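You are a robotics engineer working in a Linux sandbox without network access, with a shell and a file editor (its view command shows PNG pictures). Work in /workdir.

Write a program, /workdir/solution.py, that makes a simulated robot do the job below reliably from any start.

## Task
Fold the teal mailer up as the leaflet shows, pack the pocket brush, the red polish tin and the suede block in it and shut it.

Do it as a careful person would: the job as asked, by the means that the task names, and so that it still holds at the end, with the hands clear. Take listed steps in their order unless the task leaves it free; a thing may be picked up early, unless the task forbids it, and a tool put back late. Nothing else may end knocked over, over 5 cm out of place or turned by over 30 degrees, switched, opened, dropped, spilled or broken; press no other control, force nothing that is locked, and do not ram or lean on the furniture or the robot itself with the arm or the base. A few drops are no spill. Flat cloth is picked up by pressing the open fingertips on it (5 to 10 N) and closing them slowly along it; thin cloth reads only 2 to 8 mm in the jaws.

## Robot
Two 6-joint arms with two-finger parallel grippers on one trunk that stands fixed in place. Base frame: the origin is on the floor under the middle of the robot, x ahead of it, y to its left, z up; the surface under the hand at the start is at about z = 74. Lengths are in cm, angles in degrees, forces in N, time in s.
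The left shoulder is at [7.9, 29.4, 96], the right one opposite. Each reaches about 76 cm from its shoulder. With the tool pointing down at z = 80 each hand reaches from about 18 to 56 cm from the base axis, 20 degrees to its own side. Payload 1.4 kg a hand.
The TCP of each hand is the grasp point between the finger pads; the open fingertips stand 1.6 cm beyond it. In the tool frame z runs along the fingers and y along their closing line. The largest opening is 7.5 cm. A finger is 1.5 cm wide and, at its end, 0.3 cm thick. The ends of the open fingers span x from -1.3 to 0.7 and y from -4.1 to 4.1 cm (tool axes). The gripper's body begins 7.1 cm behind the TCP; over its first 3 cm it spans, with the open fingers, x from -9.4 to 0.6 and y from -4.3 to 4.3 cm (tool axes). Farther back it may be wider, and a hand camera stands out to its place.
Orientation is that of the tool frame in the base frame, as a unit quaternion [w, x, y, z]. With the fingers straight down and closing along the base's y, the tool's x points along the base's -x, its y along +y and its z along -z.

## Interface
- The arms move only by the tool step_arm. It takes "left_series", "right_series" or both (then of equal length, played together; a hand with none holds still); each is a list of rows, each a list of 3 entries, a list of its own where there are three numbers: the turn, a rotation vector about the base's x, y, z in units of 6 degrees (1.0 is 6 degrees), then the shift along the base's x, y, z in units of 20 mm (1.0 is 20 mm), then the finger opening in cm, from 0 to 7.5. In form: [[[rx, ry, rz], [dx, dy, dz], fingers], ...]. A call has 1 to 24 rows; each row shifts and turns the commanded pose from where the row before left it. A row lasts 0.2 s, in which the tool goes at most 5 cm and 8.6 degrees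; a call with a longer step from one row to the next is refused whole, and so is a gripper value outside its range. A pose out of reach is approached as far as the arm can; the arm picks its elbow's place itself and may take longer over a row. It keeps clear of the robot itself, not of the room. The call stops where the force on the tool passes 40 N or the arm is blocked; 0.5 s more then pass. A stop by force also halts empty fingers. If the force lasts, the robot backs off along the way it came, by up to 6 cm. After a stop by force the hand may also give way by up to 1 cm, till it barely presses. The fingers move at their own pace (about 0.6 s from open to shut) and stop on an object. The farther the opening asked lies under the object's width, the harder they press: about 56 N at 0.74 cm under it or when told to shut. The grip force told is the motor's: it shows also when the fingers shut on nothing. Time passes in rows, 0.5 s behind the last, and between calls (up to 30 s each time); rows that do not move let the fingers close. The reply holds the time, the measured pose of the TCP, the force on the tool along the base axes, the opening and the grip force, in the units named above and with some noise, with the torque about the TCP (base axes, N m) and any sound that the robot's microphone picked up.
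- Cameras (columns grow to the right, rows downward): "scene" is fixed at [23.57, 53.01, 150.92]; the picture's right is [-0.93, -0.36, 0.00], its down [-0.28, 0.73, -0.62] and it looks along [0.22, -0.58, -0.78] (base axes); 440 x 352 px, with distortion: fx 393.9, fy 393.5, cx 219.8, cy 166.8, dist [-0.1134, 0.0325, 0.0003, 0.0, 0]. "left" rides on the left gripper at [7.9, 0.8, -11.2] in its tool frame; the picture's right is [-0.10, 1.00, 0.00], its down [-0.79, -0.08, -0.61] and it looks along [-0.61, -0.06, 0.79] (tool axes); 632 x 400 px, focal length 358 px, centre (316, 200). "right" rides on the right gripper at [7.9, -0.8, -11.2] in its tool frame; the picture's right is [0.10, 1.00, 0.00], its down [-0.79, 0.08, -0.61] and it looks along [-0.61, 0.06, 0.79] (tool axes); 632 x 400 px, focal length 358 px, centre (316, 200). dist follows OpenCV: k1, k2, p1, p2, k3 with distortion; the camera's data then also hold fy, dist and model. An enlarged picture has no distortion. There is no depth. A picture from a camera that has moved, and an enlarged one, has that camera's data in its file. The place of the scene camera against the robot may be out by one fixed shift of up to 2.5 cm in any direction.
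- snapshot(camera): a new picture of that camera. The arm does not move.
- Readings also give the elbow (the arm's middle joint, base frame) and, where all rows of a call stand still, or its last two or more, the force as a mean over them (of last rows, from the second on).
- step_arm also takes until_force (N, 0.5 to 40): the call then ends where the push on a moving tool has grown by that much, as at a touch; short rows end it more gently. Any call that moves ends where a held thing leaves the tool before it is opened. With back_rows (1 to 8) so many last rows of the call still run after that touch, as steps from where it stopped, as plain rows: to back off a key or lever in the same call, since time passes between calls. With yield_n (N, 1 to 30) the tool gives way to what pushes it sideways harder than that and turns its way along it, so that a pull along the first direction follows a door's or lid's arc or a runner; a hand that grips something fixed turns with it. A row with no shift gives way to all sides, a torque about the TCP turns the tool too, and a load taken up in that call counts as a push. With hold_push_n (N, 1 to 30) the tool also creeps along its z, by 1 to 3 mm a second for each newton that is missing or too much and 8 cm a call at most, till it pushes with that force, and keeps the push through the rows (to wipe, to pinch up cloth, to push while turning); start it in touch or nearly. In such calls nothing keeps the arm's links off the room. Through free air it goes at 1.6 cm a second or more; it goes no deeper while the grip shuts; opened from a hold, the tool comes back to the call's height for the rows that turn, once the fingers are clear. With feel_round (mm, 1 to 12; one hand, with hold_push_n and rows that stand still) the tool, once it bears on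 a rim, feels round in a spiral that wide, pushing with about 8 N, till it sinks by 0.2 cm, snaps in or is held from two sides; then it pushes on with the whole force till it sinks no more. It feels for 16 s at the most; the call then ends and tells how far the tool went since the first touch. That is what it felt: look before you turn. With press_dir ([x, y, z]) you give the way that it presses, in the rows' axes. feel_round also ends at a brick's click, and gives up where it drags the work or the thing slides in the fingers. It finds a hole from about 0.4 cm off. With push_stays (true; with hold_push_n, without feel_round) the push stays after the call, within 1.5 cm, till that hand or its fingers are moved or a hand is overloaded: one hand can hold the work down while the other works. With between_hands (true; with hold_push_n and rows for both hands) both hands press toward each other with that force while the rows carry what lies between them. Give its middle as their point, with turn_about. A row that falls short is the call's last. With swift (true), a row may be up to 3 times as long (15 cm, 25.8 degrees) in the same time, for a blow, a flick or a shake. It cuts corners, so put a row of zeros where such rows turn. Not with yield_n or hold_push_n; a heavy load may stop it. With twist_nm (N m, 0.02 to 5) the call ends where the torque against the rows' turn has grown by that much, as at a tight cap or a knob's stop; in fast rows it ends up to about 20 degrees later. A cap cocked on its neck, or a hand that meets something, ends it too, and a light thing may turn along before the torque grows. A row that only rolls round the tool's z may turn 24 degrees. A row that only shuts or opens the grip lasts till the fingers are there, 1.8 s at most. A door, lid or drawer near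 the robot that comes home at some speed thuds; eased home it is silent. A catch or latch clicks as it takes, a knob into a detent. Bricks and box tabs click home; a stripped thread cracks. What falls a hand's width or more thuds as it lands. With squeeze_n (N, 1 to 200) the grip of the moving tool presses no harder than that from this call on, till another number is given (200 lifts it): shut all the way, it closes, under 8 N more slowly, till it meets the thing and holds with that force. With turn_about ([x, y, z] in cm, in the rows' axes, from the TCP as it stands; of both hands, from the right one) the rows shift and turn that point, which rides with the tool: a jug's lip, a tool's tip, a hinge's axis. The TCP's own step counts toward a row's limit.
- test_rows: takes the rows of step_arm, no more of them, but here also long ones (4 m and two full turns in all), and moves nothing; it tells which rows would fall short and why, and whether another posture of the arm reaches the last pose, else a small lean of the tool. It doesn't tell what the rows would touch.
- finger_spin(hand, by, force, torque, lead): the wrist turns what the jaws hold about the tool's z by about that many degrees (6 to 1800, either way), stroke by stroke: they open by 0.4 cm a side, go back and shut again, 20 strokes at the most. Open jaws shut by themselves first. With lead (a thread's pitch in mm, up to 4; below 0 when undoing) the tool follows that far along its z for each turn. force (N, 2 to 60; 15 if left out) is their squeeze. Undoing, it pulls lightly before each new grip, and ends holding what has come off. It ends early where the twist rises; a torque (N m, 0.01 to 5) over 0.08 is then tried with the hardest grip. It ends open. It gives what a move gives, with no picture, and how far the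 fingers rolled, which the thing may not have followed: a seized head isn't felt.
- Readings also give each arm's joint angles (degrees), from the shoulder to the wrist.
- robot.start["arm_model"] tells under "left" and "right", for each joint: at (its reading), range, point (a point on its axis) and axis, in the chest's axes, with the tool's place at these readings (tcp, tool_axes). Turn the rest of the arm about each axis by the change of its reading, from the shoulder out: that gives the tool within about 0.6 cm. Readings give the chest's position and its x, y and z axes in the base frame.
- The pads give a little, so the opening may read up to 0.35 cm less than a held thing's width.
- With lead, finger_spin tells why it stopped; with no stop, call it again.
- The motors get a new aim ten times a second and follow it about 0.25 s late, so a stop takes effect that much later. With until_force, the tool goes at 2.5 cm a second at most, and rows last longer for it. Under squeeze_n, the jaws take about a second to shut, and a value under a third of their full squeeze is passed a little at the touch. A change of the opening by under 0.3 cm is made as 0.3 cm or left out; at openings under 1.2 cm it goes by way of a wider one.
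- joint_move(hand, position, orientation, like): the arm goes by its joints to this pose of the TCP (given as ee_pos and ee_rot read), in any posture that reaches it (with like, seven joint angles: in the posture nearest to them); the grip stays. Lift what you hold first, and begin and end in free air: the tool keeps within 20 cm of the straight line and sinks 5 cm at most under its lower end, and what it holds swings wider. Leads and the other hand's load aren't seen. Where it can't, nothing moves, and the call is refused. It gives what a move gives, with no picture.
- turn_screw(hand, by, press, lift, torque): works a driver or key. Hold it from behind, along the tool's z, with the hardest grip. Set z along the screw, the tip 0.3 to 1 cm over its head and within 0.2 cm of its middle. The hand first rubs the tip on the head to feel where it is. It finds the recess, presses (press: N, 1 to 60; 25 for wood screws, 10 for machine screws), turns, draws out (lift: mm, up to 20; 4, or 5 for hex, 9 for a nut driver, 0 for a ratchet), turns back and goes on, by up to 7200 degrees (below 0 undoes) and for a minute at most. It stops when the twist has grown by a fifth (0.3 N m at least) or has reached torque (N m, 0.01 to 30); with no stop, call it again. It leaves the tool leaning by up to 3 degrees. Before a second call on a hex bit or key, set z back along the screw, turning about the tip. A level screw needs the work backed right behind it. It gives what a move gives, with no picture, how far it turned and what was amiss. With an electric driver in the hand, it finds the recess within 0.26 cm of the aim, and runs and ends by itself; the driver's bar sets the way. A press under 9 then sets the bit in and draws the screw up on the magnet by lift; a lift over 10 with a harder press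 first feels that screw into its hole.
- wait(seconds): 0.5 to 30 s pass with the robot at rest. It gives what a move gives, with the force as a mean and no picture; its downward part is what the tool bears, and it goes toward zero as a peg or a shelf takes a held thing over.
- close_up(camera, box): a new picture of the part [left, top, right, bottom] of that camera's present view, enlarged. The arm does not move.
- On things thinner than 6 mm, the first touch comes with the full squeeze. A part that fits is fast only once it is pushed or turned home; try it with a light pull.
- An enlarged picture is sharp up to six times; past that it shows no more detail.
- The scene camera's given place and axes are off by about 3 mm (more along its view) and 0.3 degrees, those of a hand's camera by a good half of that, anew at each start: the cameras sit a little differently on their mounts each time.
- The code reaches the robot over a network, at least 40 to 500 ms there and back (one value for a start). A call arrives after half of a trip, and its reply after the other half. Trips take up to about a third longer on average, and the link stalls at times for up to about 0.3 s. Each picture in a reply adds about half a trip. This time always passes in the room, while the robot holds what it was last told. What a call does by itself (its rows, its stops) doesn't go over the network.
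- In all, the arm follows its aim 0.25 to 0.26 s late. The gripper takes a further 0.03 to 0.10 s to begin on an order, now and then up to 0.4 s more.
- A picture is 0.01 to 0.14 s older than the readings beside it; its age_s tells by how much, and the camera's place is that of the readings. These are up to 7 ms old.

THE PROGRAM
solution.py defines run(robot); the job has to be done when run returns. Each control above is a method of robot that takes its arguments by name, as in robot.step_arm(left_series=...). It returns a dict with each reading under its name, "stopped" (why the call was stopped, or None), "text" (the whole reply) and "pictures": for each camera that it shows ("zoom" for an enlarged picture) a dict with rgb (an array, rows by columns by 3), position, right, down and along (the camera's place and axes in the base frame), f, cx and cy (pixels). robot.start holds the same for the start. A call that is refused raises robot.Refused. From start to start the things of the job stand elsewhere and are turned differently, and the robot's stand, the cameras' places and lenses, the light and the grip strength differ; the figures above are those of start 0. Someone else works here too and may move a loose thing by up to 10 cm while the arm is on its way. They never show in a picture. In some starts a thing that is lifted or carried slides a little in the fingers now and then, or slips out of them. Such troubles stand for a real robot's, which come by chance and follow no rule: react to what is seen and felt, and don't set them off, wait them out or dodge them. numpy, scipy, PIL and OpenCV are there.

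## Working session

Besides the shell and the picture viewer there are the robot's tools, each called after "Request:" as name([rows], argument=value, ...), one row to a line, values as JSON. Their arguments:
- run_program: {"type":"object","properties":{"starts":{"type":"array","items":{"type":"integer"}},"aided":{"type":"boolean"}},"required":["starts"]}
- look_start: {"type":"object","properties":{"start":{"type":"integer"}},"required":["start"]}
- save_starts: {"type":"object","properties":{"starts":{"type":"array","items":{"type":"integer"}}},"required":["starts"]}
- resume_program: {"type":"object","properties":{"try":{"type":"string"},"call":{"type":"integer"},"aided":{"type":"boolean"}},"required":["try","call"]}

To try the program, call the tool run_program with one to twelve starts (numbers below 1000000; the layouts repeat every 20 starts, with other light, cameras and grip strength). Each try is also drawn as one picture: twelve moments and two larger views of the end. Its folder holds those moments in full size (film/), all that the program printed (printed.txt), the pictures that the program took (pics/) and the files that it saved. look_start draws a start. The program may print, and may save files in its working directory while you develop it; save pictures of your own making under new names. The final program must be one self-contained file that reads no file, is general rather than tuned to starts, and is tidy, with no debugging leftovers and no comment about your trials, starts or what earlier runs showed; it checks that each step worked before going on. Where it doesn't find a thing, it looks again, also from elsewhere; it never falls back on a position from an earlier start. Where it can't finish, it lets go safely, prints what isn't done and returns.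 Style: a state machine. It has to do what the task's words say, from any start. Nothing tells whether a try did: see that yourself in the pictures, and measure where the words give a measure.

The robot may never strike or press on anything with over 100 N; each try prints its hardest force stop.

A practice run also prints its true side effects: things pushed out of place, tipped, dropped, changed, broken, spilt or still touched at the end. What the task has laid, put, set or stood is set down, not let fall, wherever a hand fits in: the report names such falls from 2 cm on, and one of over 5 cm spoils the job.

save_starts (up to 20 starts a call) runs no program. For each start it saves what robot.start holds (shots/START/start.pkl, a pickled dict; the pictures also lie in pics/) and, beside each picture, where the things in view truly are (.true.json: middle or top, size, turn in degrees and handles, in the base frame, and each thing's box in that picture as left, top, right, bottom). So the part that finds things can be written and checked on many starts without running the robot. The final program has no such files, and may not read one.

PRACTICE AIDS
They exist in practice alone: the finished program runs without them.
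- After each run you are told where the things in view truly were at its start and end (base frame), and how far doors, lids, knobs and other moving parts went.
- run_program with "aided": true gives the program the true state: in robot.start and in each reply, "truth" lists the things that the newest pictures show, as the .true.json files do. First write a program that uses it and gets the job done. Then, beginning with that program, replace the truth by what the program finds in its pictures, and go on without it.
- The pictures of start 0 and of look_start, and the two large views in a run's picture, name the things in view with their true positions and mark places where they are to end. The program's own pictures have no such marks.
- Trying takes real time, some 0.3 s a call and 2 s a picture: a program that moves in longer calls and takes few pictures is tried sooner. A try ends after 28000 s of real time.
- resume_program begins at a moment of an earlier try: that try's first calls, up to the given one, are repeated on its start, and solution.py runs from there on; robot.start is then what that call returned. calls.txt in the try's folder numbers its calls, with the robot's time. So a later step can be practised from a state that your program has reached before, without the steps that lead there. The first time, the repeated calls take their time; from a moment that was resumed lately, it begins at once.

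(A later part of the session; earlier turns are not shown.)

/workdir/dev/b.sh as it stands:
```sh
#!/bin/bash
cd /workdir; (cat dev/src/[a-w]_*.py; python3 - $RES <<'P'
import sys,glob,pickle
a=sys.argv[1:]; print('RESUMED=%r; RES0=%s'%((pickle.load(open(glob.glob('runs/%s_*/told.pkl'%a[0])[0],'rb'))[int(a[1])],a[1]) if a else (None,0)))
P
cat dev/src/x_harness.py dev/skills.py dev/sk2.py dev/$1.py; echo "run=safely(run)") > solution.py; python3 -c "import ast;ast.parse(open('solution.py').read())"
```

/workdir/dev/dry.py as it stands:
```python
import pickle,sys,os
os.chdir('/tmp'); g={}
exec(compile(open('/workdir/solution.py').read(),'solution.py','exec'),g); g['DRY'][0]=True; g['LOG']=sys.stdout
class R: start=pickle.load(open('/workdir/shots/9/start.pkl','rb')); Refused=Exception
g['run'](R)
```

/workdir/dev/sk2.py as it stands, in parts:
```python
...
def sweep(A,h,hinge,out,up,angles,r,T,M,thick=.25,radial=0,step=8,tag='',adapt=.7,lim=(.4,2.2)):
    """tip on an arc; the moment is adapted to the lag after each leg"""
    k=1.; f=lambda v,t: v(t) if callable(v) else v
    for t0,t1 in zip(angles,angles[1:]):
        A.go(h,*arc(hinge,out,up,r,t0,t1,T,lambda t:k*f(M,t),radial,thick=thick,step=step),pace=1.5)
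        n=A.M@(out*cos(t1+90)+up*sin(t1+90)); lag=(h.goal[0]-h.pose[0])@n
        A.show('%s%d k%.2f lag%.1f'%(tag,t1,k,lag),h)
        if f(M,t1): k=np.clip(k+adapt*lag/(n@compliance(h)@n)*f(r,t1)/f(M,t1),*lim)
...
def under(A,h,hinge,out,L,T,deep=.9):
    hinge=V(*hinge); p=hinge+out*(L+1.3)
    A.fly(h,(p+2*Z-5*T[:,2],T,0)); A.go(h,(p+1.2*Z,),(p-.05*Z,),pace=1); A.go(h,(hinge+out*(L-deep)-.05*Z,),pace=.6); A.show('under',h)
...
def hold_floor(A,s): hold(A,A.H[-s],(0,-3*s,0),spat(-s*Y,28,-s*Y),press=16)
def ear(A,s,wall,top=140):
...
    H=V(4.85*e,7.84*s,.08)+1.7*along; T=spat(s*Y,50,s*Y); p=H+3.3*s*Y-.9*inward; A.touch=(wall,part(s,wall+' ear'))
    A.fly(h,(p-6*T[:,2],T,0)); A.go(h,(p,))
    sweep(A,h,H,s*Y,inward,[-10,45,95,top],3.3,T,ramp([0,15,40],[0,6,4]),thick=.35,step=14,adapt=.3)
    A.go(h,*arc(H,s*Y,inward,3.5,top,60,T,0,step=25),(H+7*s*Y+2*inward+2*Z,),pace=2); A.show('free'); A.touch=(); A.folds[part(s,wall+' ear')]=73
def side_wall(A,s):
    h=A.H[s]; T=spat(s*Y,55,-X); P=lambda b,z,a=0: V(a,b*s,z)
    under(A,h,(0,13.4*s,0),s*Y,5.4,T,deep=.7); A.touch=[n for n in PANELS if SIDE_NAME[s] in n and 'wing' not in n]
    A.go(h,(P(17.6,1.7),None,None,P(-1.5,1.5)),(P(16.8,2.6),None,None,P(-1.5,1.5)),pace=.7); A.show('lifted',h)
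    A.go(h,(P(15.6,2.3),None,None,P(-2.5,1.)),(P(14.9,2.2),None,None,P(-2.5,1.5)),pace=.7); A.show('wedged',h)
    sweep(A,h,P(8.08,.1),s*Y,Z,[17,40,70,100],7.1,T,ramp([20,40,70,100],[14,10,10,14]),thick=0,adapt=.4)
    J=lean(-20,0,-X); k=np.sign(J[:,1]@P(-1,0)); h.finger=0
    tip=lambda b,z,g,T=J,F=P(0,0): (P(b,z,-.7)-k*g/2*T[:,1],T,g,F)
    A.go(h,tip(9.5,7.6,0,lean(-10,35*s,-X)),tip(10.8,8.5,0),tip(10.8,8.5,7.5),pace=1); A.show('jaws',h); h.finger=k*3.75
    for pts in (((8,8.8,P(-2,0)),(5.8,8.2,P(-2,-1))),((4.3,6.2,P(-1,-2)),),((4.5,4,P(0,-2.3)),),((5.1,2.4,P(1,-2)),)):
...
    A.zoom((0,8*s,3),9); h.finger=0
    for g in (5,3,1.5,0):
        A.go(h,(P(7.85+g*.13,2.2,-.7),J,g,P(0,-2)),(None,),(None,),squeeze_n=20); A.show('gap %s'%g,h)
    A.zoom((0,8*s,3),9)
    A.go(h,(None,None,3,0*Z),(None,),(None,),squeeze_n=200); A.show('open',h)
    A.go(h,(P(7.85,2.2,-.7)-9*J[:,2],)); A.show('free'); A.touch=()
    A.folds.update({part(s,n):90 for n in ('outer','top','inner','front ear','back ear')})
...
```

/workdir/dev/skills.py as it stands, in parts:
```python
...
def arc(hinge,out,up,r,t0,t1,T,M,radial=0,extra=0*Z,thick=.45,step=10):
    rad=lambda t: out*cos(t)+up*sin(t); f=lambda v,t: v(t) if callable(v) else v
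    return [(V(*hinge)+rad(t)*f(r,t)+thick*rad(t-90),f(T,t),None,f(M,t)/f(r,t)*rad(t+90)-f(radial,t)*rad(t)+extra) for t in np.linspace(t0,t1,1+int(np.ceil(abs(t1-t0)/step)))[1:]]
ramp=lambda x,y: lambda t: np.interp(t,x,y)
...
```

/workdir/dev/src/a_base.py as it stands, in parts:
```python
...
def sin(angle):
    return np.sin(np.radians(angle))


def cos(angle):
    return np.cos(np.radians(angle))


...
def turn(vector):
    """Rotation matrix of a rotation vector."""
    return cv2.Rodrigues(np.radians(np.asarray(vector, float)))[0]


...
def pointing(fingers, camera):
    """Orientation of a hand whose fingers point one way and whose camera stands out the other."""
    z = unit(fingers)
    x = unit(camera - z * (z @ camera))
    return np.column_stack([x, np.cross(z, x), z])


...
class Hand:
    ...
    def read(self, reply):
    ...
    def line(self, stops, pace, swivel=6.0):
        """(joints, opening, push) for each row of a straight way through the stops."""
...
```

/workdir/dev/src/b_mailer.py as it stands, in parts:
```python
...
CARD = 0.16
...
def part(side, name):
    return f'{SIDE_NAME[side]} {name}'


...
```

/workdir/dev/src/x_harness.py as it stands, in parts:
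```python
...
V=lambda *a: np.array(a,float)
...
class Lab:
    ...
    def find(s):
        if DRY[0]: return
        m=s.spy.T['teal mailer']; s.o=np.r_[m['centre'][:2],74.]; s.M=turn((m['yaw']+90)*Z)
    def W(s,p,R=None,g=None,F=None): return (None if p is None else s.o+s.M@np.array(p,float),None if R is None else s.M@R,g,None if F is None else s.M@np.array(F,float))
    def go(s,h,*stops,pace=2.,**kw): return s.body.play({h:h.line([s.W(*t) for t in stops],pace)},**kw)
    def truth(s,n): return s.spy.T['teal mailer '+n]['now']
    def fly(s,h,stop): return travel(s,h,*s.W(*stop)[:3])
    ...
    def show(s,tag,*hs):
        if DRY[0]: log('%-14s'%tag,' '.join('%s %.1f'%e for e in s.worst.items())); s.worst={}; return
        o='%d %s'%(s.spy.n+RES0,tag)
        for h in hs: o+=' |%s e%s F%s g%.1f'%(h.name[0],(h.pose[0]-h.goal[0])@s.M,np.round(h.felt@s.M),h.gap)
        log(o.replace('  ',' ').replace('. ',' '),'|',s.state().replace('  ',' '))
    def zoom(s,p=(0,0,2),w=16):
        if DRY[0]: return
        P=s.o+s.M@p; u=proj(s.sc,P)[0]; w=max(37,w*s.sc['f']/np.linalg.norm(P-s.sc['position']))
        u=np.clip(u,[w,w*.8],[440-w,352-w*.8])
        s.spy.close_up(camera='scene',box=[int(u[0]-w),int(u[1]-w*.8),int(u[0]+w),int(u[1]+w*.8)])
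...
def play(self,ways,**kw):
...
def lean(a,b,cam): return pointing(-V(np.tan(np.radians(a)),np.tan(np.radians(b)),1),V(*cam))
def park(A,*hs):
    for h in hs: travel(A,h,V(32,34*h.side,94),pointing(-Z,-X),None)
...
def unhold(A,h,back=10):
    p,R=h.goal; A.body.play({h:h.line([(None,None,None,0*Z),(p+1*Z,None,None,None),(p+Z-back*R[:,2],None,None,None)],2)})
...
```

```bash
cd /workdir
python3 - <<'E'
s=open('dev/sk2.py').read()
a=s.index('def ear(A'); b=s.index('def side_wall')
s=s[:a]+'''def ear(A,s,wall,top=125):
    h=A.H[s]; e=1 if wall=='back' else -1; w=A.folds[wall]=A.folds[wall] if DRY[0] else A.truth(wall+' wall'); along=V(e*cos(w),0,sin(w)); inward=V(-e*sin(w),0,cos(w))
    T=lean(-20 if e>0 else -10,55*s,-X); lead=1.5 if e>0 else 2.2
    H=V(4.85*e,7.84*s,.08)+2.1*along; p=H+3.4*s*Y-lead*inward; p[2]=max(p[2],.8); A.touch=(wall,part(s,wall+' ear'))
    A.fly(h,(p+4*s*Y+2*Z,T,0)); A.go(h,(p+2*s*Y,),(p,))
    sweep(A,h,H,s*Y,inward,[-10,45,90,top],3.3,T,ramp([0,15,40],[0,5,3]),thick=.55,step=14,adapt=.3)
    A.go(h,*arc(H,s*Y,inward,3.5,top,55,T,0,step=25),(H+7*s*Y+2*inward+2*Z,),pace=2); A.show('free'); A.touch=(); A.folds[part(s,wall+' ear')]=65
def claw(A,h,hinge,out,length,cam,S=9,press=20,top=35,back=.3,tilt=0,share=.3,rows=3):
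    hinge=V(*hinge); g=min(7.5,length+back+.7); a=hinge-out*back+(CARD+.6*abs(sin(tilt)))*Z; ax=np.cross(out,Z)
    T=turn(tilt*np.cross(Z,cam))@pointing(-Z,cam); sg=np.sign(T[:,1]@(-out))
    def P(th,g,dz=0): Q=turn(th*ax); return a+Q@out*g/2+dz*Z,Q@T
    h.finger=sg*g/2*share
    A.fly(h,(P(-1.3,g)[0]-8*T[:,2],T,g)); A.go(h,P(-1.3,g,.4),(*P(-1.3,g),g,-press*Z),pace=1.5)
    d=length+back
    w=h.line([A.W(*P(-1.3,d),d-2,-press*Z)],.1); w+=[w[-1]]*3
    A.body.play({h:w},squeeze_n=S); A.show('claw d%.2f %.2f'%(d,h.gap))
    h.finger=sg*d/2; ths=np.linspace(-1.3,top,rows+1)
    for t0,t1 in zip(ths,ths[1:]):
        A.go(h,*[(*P(th,d-.1),d-2,-press*Z) for th in ((t0+t1)/2,t1)],pace=1,squeeze_n=S); A.show('  %.0f g%.2f'%(t1,h.gap))
    A.go(h,(*P(top,7.5),7.5,-3*Z),(*P(top*.7,7.5,1.5),7.5,0*Z),(P(0,7.5,2)[0]-7*T[:,2],T,7.5,0*Z),pace=1.5,squeeze_n=200); A.show('let go'); h.finger=0
'''+s[b:]
s=s.replace("under(A,h,(0,13.4*s,0),s*Y,5.4,T,deep=.7)","under(A,h,(0,13.77*s,0),s*Y,5.05,T,deep=.7)")
open('dev/sk2.py','w').write(s)
E
cat > dev/x12.py <<'E'
def run(robot):
    A=Lab(robot); A.folds.update(front=71,back=62); s=-1; h=A.R
    if DRY[0]: A.o=V(37.3,.4,74); A.M=np.eye(3)
    park(A,A.L)
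    for a,kw in ((-3,dict(tilt=10)),(-3,dict(tilt=10,S=12,top=40))):
        A.find(); claw(A,h,(a,13.77*s,0),s*Y,5.0,-X,**kw)
        if DRY[0] or A.truth('right wall top')+A.truth('right inner wall')>7: break
    A.find(); hold_floor(A,s); ear(A,s,'front'); ear(A,s,'back'); A.zoom((0,-10,2),12); side_wall(A,-1); unhold(A,A.L); park(A,A.L,A.R); A.zoom()
E
RES="048 65" dev/b.sh x12; python3 dev/dry.py 2>&1 | cut -c1-120 | head -18
```

```text
claw d5.30 3.30 hands 21.3 stand 3.3 table 8.1 card 1.9 joint 14.0 lead -4.7
  11 g3.30     hands 35.5 stand 3.6 table 8.1 card 2.1 joint 52.0 lead -4.6
  23 g3.30     hands 31.8 stand 3.6 table 7.5 card 1.9 joint 51.6 lead -3.6
  35 g3.30     hands 28.7 stand 3.6 table 6.5 card 1.8 joint 37.8 lead -4.6
let go         hands 28.8 stand 3.6 table 6.6 card 1.5 joint 37.9 lead -4.0
hold           hands 10.4 stand 15.0 table 6.0 card 3.9 joint 16.4 lead -6.5
45 k1.00 lag0.0 hands 11.8 stand -0.1 table 2.9 card 6.4 joint 28.3 lead -0.8
90 k1.00 lag0.0 hands 9.5 stand 4.3 table 4.5 card 4.7 joint 35.4 lead -0.3
125 k1.00 lag0.0 hands 7.8 stand 4.9 table 4.6 card 3.7 joint 37.1 lead -0.3
free           hands 8.7 stand 3.9 table 4.5 card 4.1 joint 32.7 lead -0.0
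45 k1.00 lag0.0 hands 11.8 stand 6.4 table 2.8 card 3.2 joint 33.0 lead -0.7
90 k1.00 lag0.0 hands 9.4 stand 9.2 table 4.7 card 2.2 joint 37.3 lead -0.4
125 k1.00 lag0.0 hands 7.7 stand 9.2 table 4.9 card 0.5 joint 39.5 lead -0.2
free           hands 8.6 stand 9.0 table 4.7 card 1.7 joint 34.0 lead -0.0
under          hands 17.3 stand 8.9 table 1.5 card 7.6 joint 32.5 lead -0.0
lifted         hands 17.1 stand 8.9 table 2.1 card 9.6 joint 32.3 lead -0.9
wedged         hands 15.5 stand 8.9 table 3.7 card 8.0 joint 32.2 lead -1.1
40 k1.00 lag0.0 hands 13.3 stand 8.9 table 4.6 card 6.6 joint 32.2 lead -0.8
```

```bash
cd /workdir && cat dev/sk2.py && cat dev/x12.py
```

```text
def compliance(h):
    J=h.levers(h.q,h.finger); return J.T@(np.radians(J)/JOINT_STIFFNESS[:,None])
def spat(out,ln,cam): return pointing(-out*sin(ln)-Z*cos(ln),cam)
def sweep(A,h,hinge,out,up,angles,r,T,M,thick=.25,radial=0,step=8,tag='',adapt=.7,lim=(.4,2.2)):
    """tip on an arc; the moment is adapted to the lag after each leg"""
    k=1.; f=lambda v,t: v(t) if callable(v) else v
    for t0,t1 in zip(angles,angles[1:]):
        A.go(h,*arc(hinge,out,up,r,t0,t1,T,lambda t:k*f(M,t),radial,thick=thick,step=step),pace=1.5)
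        n=A.M@(out*cos(t1+90)+up*sin(t1+90)); lag=(h.goal[0]-h.pose[0])@n
        A.show('%s%d k%.2f lag%.1f'%(tag,t1,k,lag),h)
        if f(M,t1): k=np.clip(k+adapt*lag/(n@compliance(h)@n)*f(r,t1)/f(M,t1),*lim)
SPOTS=[(0,0),(0,5),(7.5,0),(7.5,6),(-7.5,3),(-7.5,6.5),(7,10),(-7,10),(0,10.7),(0,16.2),(13,0),(13,6),(15.5,9),(18,4)]
SPOTS=[V(a,b*k,0) for a,b in SPOTS for k in ((1,-1) if b else (1,))]
def presses(A,h,poses):
    card=(A.card()-A.o)@A.M; out=[]
    for p,ro,ln in itertools.product(SPOTS,range(0,360,45),(18,36)):
        if abs(p[0])<4 and abs(p[1])<8: continue
        cam=V(cos(ro),sin(ro),0); T=spat(cam,ln,cam); p=p+(CARD+low(T))*Z; S=[(o+M@p,M@T) for o,M in poses]
        if any(P[0]<29 or unit(shoulder(h.side)-P)@R[:,0]<-.1 for P,R in S): continue
        qs=[h.joints_for(*st,6) for st in S+[(P-7*R[:,2],R) for P,R in (S[0],S[-1])]]
        if any(q is None or joint_room(q)<6 for q in qs): continue
        B=[arm_balls(h,q,0) for q in qs[:len(S)]]
        if min(map(room_to_stand,B))>2 and min(room_between(b,o+card@M.T) for b,(o,M) in zip(B,poses))>.8: out.append((p,T,B,ln,ro))
    return out
def turn_to(A,goal,head,press=16):
    for attempt in range(4):
        tw=wrapped(head-bearing(A.M[:,0])); d=np.r_[goal,74]-A.o; t0=time.time()
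        if abs(tw)<5 and np.linalg.norm(d)<1.5: return
        tw=tw*1.1+np.clip(tw,-3,3)
        for share in (1,.6,.3):
            at=lambda s:(A.o+d*s*share,turn(tw*s*share*Z)@A.M)
            pairs=sorted(itertools.product(*[presses(A,h,[at(s) for s in np.linspace(0,1,4)]) for h in (A.L,A.R)]),key=lambda e:-min(np.linalg.norm(e[0][0]-e[1][0]),24)+(e[0][3]+e[1][3])/12)
            pair=next((e for e in pairs if np.linalg.norm(e[0][0]-e[1][0])>12 and all(room_between(*bb)>3 for bb in zip(e[0][2],e[1][2]))),None)
            if pair: break
        dt=time.time()-t0; park(A,A.R)
        for h,(p,T,*_) in zip((A.L,A.R),pair): h.finger=0; A.fly(h,(p-7*T[:,2],T,0))
        n=int(max(abs(tw)/4,np.linalg.norm(d))*share)+2; W={}
        for h,(p,T,*_) in zip((A.L,A.R),pair): W[h]=h.line([A.W(p+.5*Z,T)],2)
        A.body.play(W)
        for h,(p,T,*_) in zip((A.L,A.R),pair):
            S=[(o+M@p,M@T) for o,M in map(at,np.linspace(0,1,n+1))]; F=[-press*Z+.33*press*(b[0]-a[0])/max(.2,np.linalg.norm(b[0]-a[0])) for a,b in zip(S,S[1:])]
            W[h]=[(h.joints_for(*S[0]),0,-press*k*Z) for k in (.3,.6,1,1)]+[(h.joints_for(*st),0,f) for st,f in zip(S,F[:1]+F)]+[(h.joints_for(*S[-1]),0,-press*k*Z) for k in (1,.5,0)]
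        A.body.play(W)
        if DRY[0]: A.o,A.M=at(1)
        A.body.play({h:h.line([(h.goal[0]+Z,None,None,None),(h.goal[0]+Z-6*h.goal[1][:,2],None,None,None)],2) for h in W}); A.find()
        A.show('%.1fs %s %s turned to %s %.0f'%(dt,share,[(*e[0][:2].tolist(),*e[3:]) for e in pair],A.o[:2],bearing(A.M[:,0])))
def under(A,h,hinge,out,L,T,deep=.9):
    hinge=V(*hinge); p=hinge+out*(L+1.3)
    A.fly(h,(p+2*Z-5*T[:,2],T,0)); A.go(h,(p+1.2*Z,),(p-.05*Z,),pace=1); A.go(h,(hinge+out*(L-deep)-.05*Z,),pace=.6); A.show('under',h)
def see_saw(A,s,top=48):
    L,R=A.H[s],A.H[-s]; T=spat(-X,55,s*Y); H=(4.85,-2.5*s,.1)
    hold(A,L,(7,0,0),spat(X,40,s*Y),press=14)
    under(A,R,(-4.85,-2.5*s,0),-X,5.16,T,deep=.7); A.touch=tuple(PANELS)
    sweep(A,R,H,-X,Z,[0,15,30,top],ramp([0,15],[14.1,13.8]),T,ramp([0,15,30],[4,20,12]),adapt=.4)
    A.go(R,*arc(H,-X,Z,13.9,top,10,T,0,step=15),((-12,-2.5*s,2.5),),pace=2); unhold(A,L); A.show('free'); A.touch=()
def back_wall(A,s,top=141):
    L,R=A.H[s],A.H[-s]; T=spat(X,55,s*Y); Th=spat(-X,58,s*Y)
    park(A,L); A.fly(R,(V(-3.8,0,4)-6*Th[:,2],Th,0)); A.go(R,((-3.3,0,4),),((-3.8,0,.7),),pace=1); A.go(R,((-3.8,0,.45),None,None,-10*Z)); A.show('hold',R)
    A.touch=('lid','back','tuck','left wing','right wing'); A.find()
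    A.fly(L,((26,0,3),T,0)); A.go(L,((21.5,0,2),))
    r=ramp([0,50,100],[17,17,10]); H=(4.85,0,.1)
    sweep(A,L,H,X,Z,[10,30,50,75,100,125,top],r,T,ramp([15,40],[0,11]),adapt=.3)
    A.go(L,*arc(H,X,Z,10,top,55,T,0,step=20),pace=3); unhold(A,R); A.show('free'); A.touch=(); A.folds['back']=73
def front_wall(A,s,top=138):
    L,R=A.H[s],A.H[-s]; T=spat(-X,55,s*Y); H=(-4.85,-2.5*s,.1)
    hold(A,L,(1.5,-s,0),lean(-3,22*s,s*Y),press=15)
    under(A,R,H,-X,5.16,T,deep=.7); A.touch=('front',)
    sweep(A,R,H,-X,Z,[3,25,50,80,110,top],ramp([0,50],[4.3,4.]),T,11)
    A.go(R,*arc(H,-X,Z,4.3,top,60,T,0,step=20),((-10,-2.5*s,6),),pace=2); unhold(A,L); A.show('free'); A.touch=(); A.folds['front']=73
def walls(A,s=-1):
    L,R=A.H[s],A.H[-s]
    turn_to(A,[35.5,-4*s],92*s)
    park(A,L); claw(A,R,(-4.85,-2.5*s,0),-X,5.16,s*Y,tilt=0,top=25); A.find()
    see_saw(A,s); A.find()
    back_wall(A,s); A.find(); front_wall(A,s); A.find()
    park(A,R); swivel(A,L,s,[38,0],0)

def swivel(A,h,s,goal,head):
    T=lean(-6,20*s,s*Y); p=V(-5.6,-3.8*s,2.6); h.finger=0
    A.fly(h,(p-7*T[:,2],T,4.5)); A.go(h,(p,)); A.body.play({h:h.stay(5,0)},squeeze_n=20); A.show('pinched',h)
    tw=wrapped(head-bearing(A.M[:,0])); d=np.r_[goal,74]-A.o
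    A.body.play({h:h.line([(A.o+d*k+turn(tw*k*Z)@A.M@p,turn(tw*k*Z)@A.M@T,None,None) for k in np.linspace(0,1,7)[1:]],2,7.5)},squeeze_n=20); A.show('swung',h)
    if DRY[0]: A.o=np.r_[goal,74.]; A.M=turn(head*Z)
    A.body.play({h:h.stay(3,4)+h.line([(h.goal[0]-7*h.goal[1][:,2],None,4,None)],2)},squeeze_n=200); A.find(); A.show('at %s %.0f'%(A.o[:2],bearing(A.M[:,0])))
def hold_floor(A,s): hold(A,A.H[-s],(0,-3*s,0),spat(-s*Y,28,-s*Y),press=16)
def ear(A,s,wall,top=125):
    h=A.H[s]; e=1 if wall=='back' else -1; w=A.folds[wall]=A.folds[wall] if DRY[0] else A.truth(wall+' wall'); along=V(e*cos(w),0,sin(w)); inward=V(-e*sin(w),0,cos(w))
    T=lean(-20 if e>0 else -10,55*s,-X); lead=1.5 if e>0 else 2.2
    H=V(4.85*e,7.84*s,.08)+2.1*along; p=H+3.4*s*Y-lead*inward; p[2]=max(p[2],.8); A.touch=(wall,part(s,wall+' ear'))
    A.fly(h,(p+4*s*Y+2*Z,T,0)); A.go(h,(p+2*s*Y,),(p,))
    sweep(A,h,H,s*Y,inward,[-10,45,90,top],3.3,T,ramp([0,15,40],[0,5,3]),thick=.55,step=14,adapt=.3)
    A.go(h,*arc(H,s*Y,inward,3.5,top,55,T,0,step=25),(H+7*s*Y+2*inward+2*Z,),pace=2); A.show('free'); A.touch=(); A.folds[part(s,wall+' ear')]=65
def claw(A,h,hinge,out,length,cam,S=9,press=20,top=35,back=.3,tilt=0,share=.3,rows=3):
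    hinge=V(*hinge); g=min(7.5,length+back+.7); a=hinge-out*back+(CARD+.6*abs(sin(tilt)))*Z; ax=np.cross(out,Z)
    T=turn(tilt*np.cross(Z,cam))@pointing(-Z,cam); sg=np.sign(T[:,1]@(-out))
    def P(th,g,dz=0): Q=turn(th*ax); return a+Q@out*g/2+dz*Z,Q@T
    h.finger=sg*g/2*share
    A.fly(h,(P(-1.3,g)[0]-8*T[:,2],T,g)); A.go(h,P(-1.3,g,.4),(*P(-1.3,g),g,-press*Z),pace=1.5)
    d=length+back
    w=h.line([A.W(*P(-1.3,d),d-2,-press*Z)],.1); w+=[w[-1]]*3
    A.body.play({h:w},squeeze_n=S); A.show('claw d%.2f %.2f'%(d,h.gap))
    h.finger=sg*d/2; ths=np.linspace(-1.3,top,rows+1)
    for t0,t1 in zip(ths,ths[1:]):
        A.go(h,*[(*P(th,d-.1),d-2,-press*Z) for th in ((t0+t1)/2,t1)],pace=1,squeeze_n=S); A.show('  %.0f g%.2f'%(t1,h.gap))
    A.go(h,(*P(top,7.5),7.5,-3*Z),(*P(top*.7,7.5,1.5),7.5,0*Z),(P(0,7.5,2)[0]-7*T[:,2],T,7.5,0*Z),pace=1.5,squeeze_n=200); A.show('let go'); h.finger=0
def side_wall(A,s):
    h=A.H[s]; T=spat(s*Y,55,-X); P=lambda b,z,a=0: V(a,b*s,z)
    under(A,h,(0,13.77*s,0),s*Y,5.05,T,deep=.7); A.touch=[n for n in PANELS if SIDE_NAME[s] in n and 'wing' not in n]
    A.go(h,(P(17.6,1.7),None,None,P(-1.5,1.5)),(P(16.8,2.6),None,None,P(-1.5,1.5)),pace=.7); A.show('lifted',h)
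    A.go(h,(P(15.6,2.3),None,None,P(-2.5,1.)),(P(14.9,2.2),None,None,P(-2.5,1.5)),pace=.7); A.show('wedged',h)
    sweep(A,h,P(8.08,.1),s*Y,Z,[17,40,70,100],7.1,T,ramp([20,40,70,100],[14,10,10,14]),thick=0,adapt=.4)
    J=lean(-20,0,-X); k=np.sign(J[:,1]@P(-1,0)); h.finger=0
    tip=lambda b,z,g,T=J,F=P(0,0): (P(b,z,-.7)-k*g/2*T[:,1],T,g,F)
    A.go(h,tip(9.5,7.6,0,lean(-10,35*s,-X)),tip(10.8,8.5,0),tip(10.8,8.5,7.5),pace=1); A.show('jaws',h); h.finger=k*3.75
    for pts in (((8,8.8,P(-2,0)),(5.8,8.2,P(-2,-1))),((4.3,6.2,P(-1,-2)),),((4.5,4,P(0,-2.3)),),((5.1,2.4,P(1,-2)),)):
        A.go(h,*[tip(b,z,7.5,F=F) for b,z,F in pts],pace=1); A.show(str(pts[-1][:2]),h)
    A.zoom((0,8*s,3),9); h.finger=0
    for g in (5,3,1.5,0):
        A.go(h,(P(7.85+g*.13,2.2,-.7),J,g,P(0,-2)),(None,),(None,),squeeze_n=20); A.show('gap %s'%g,h)
    A.zoom((0,8*s,3),9)
    A.go(h,(None,None,3,0*Z),(None,),(None,),squeeze_n=200); A.show('open',h)
    A.go(h,(P(7.85,2.2,-.7)-9*J[:,2],)); A.show('free'); A.touch=()
    A.folds.update({part(s,n):90 for n in ('outer','top','inner','front ear','back ear')})
def ears(A):
    for s in (1,-1):
        A.find(); hold_floor(A,s); ear(A,s,'front'); ear(A,s,'back'); 
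        if s==1: unhold(A,A.H[-s]); park(A,A.H[-s])
def run(robot):
    A=Lab(robot); A.folds.update(front=71,back=62); s=-1; h=A.R
    if DRY[0]: A.o=V(37.3,.4,74); A.M=np.eye(3)
    park(A,A.L)
    for a,kw in ((-3,dict(tilt=10)),(-3,dict(tilt=10,S=12,top=40))):
        A.find(); claw(A,h,(a,13.77*s,0),s*Y,5.0,-X,**kw)
        if DRY[0] or A.truth('right wall top')+A.truth('right inner wall')>7: break
    A.find(); hold_floor(A,s); ear(A,s,'front'); ear(A,s,'back'); A.zoom((0,-10,2),12); side_wall(A,-1); unhold(A,A.L); park(A,A.L,A.R); A.zoom()
```

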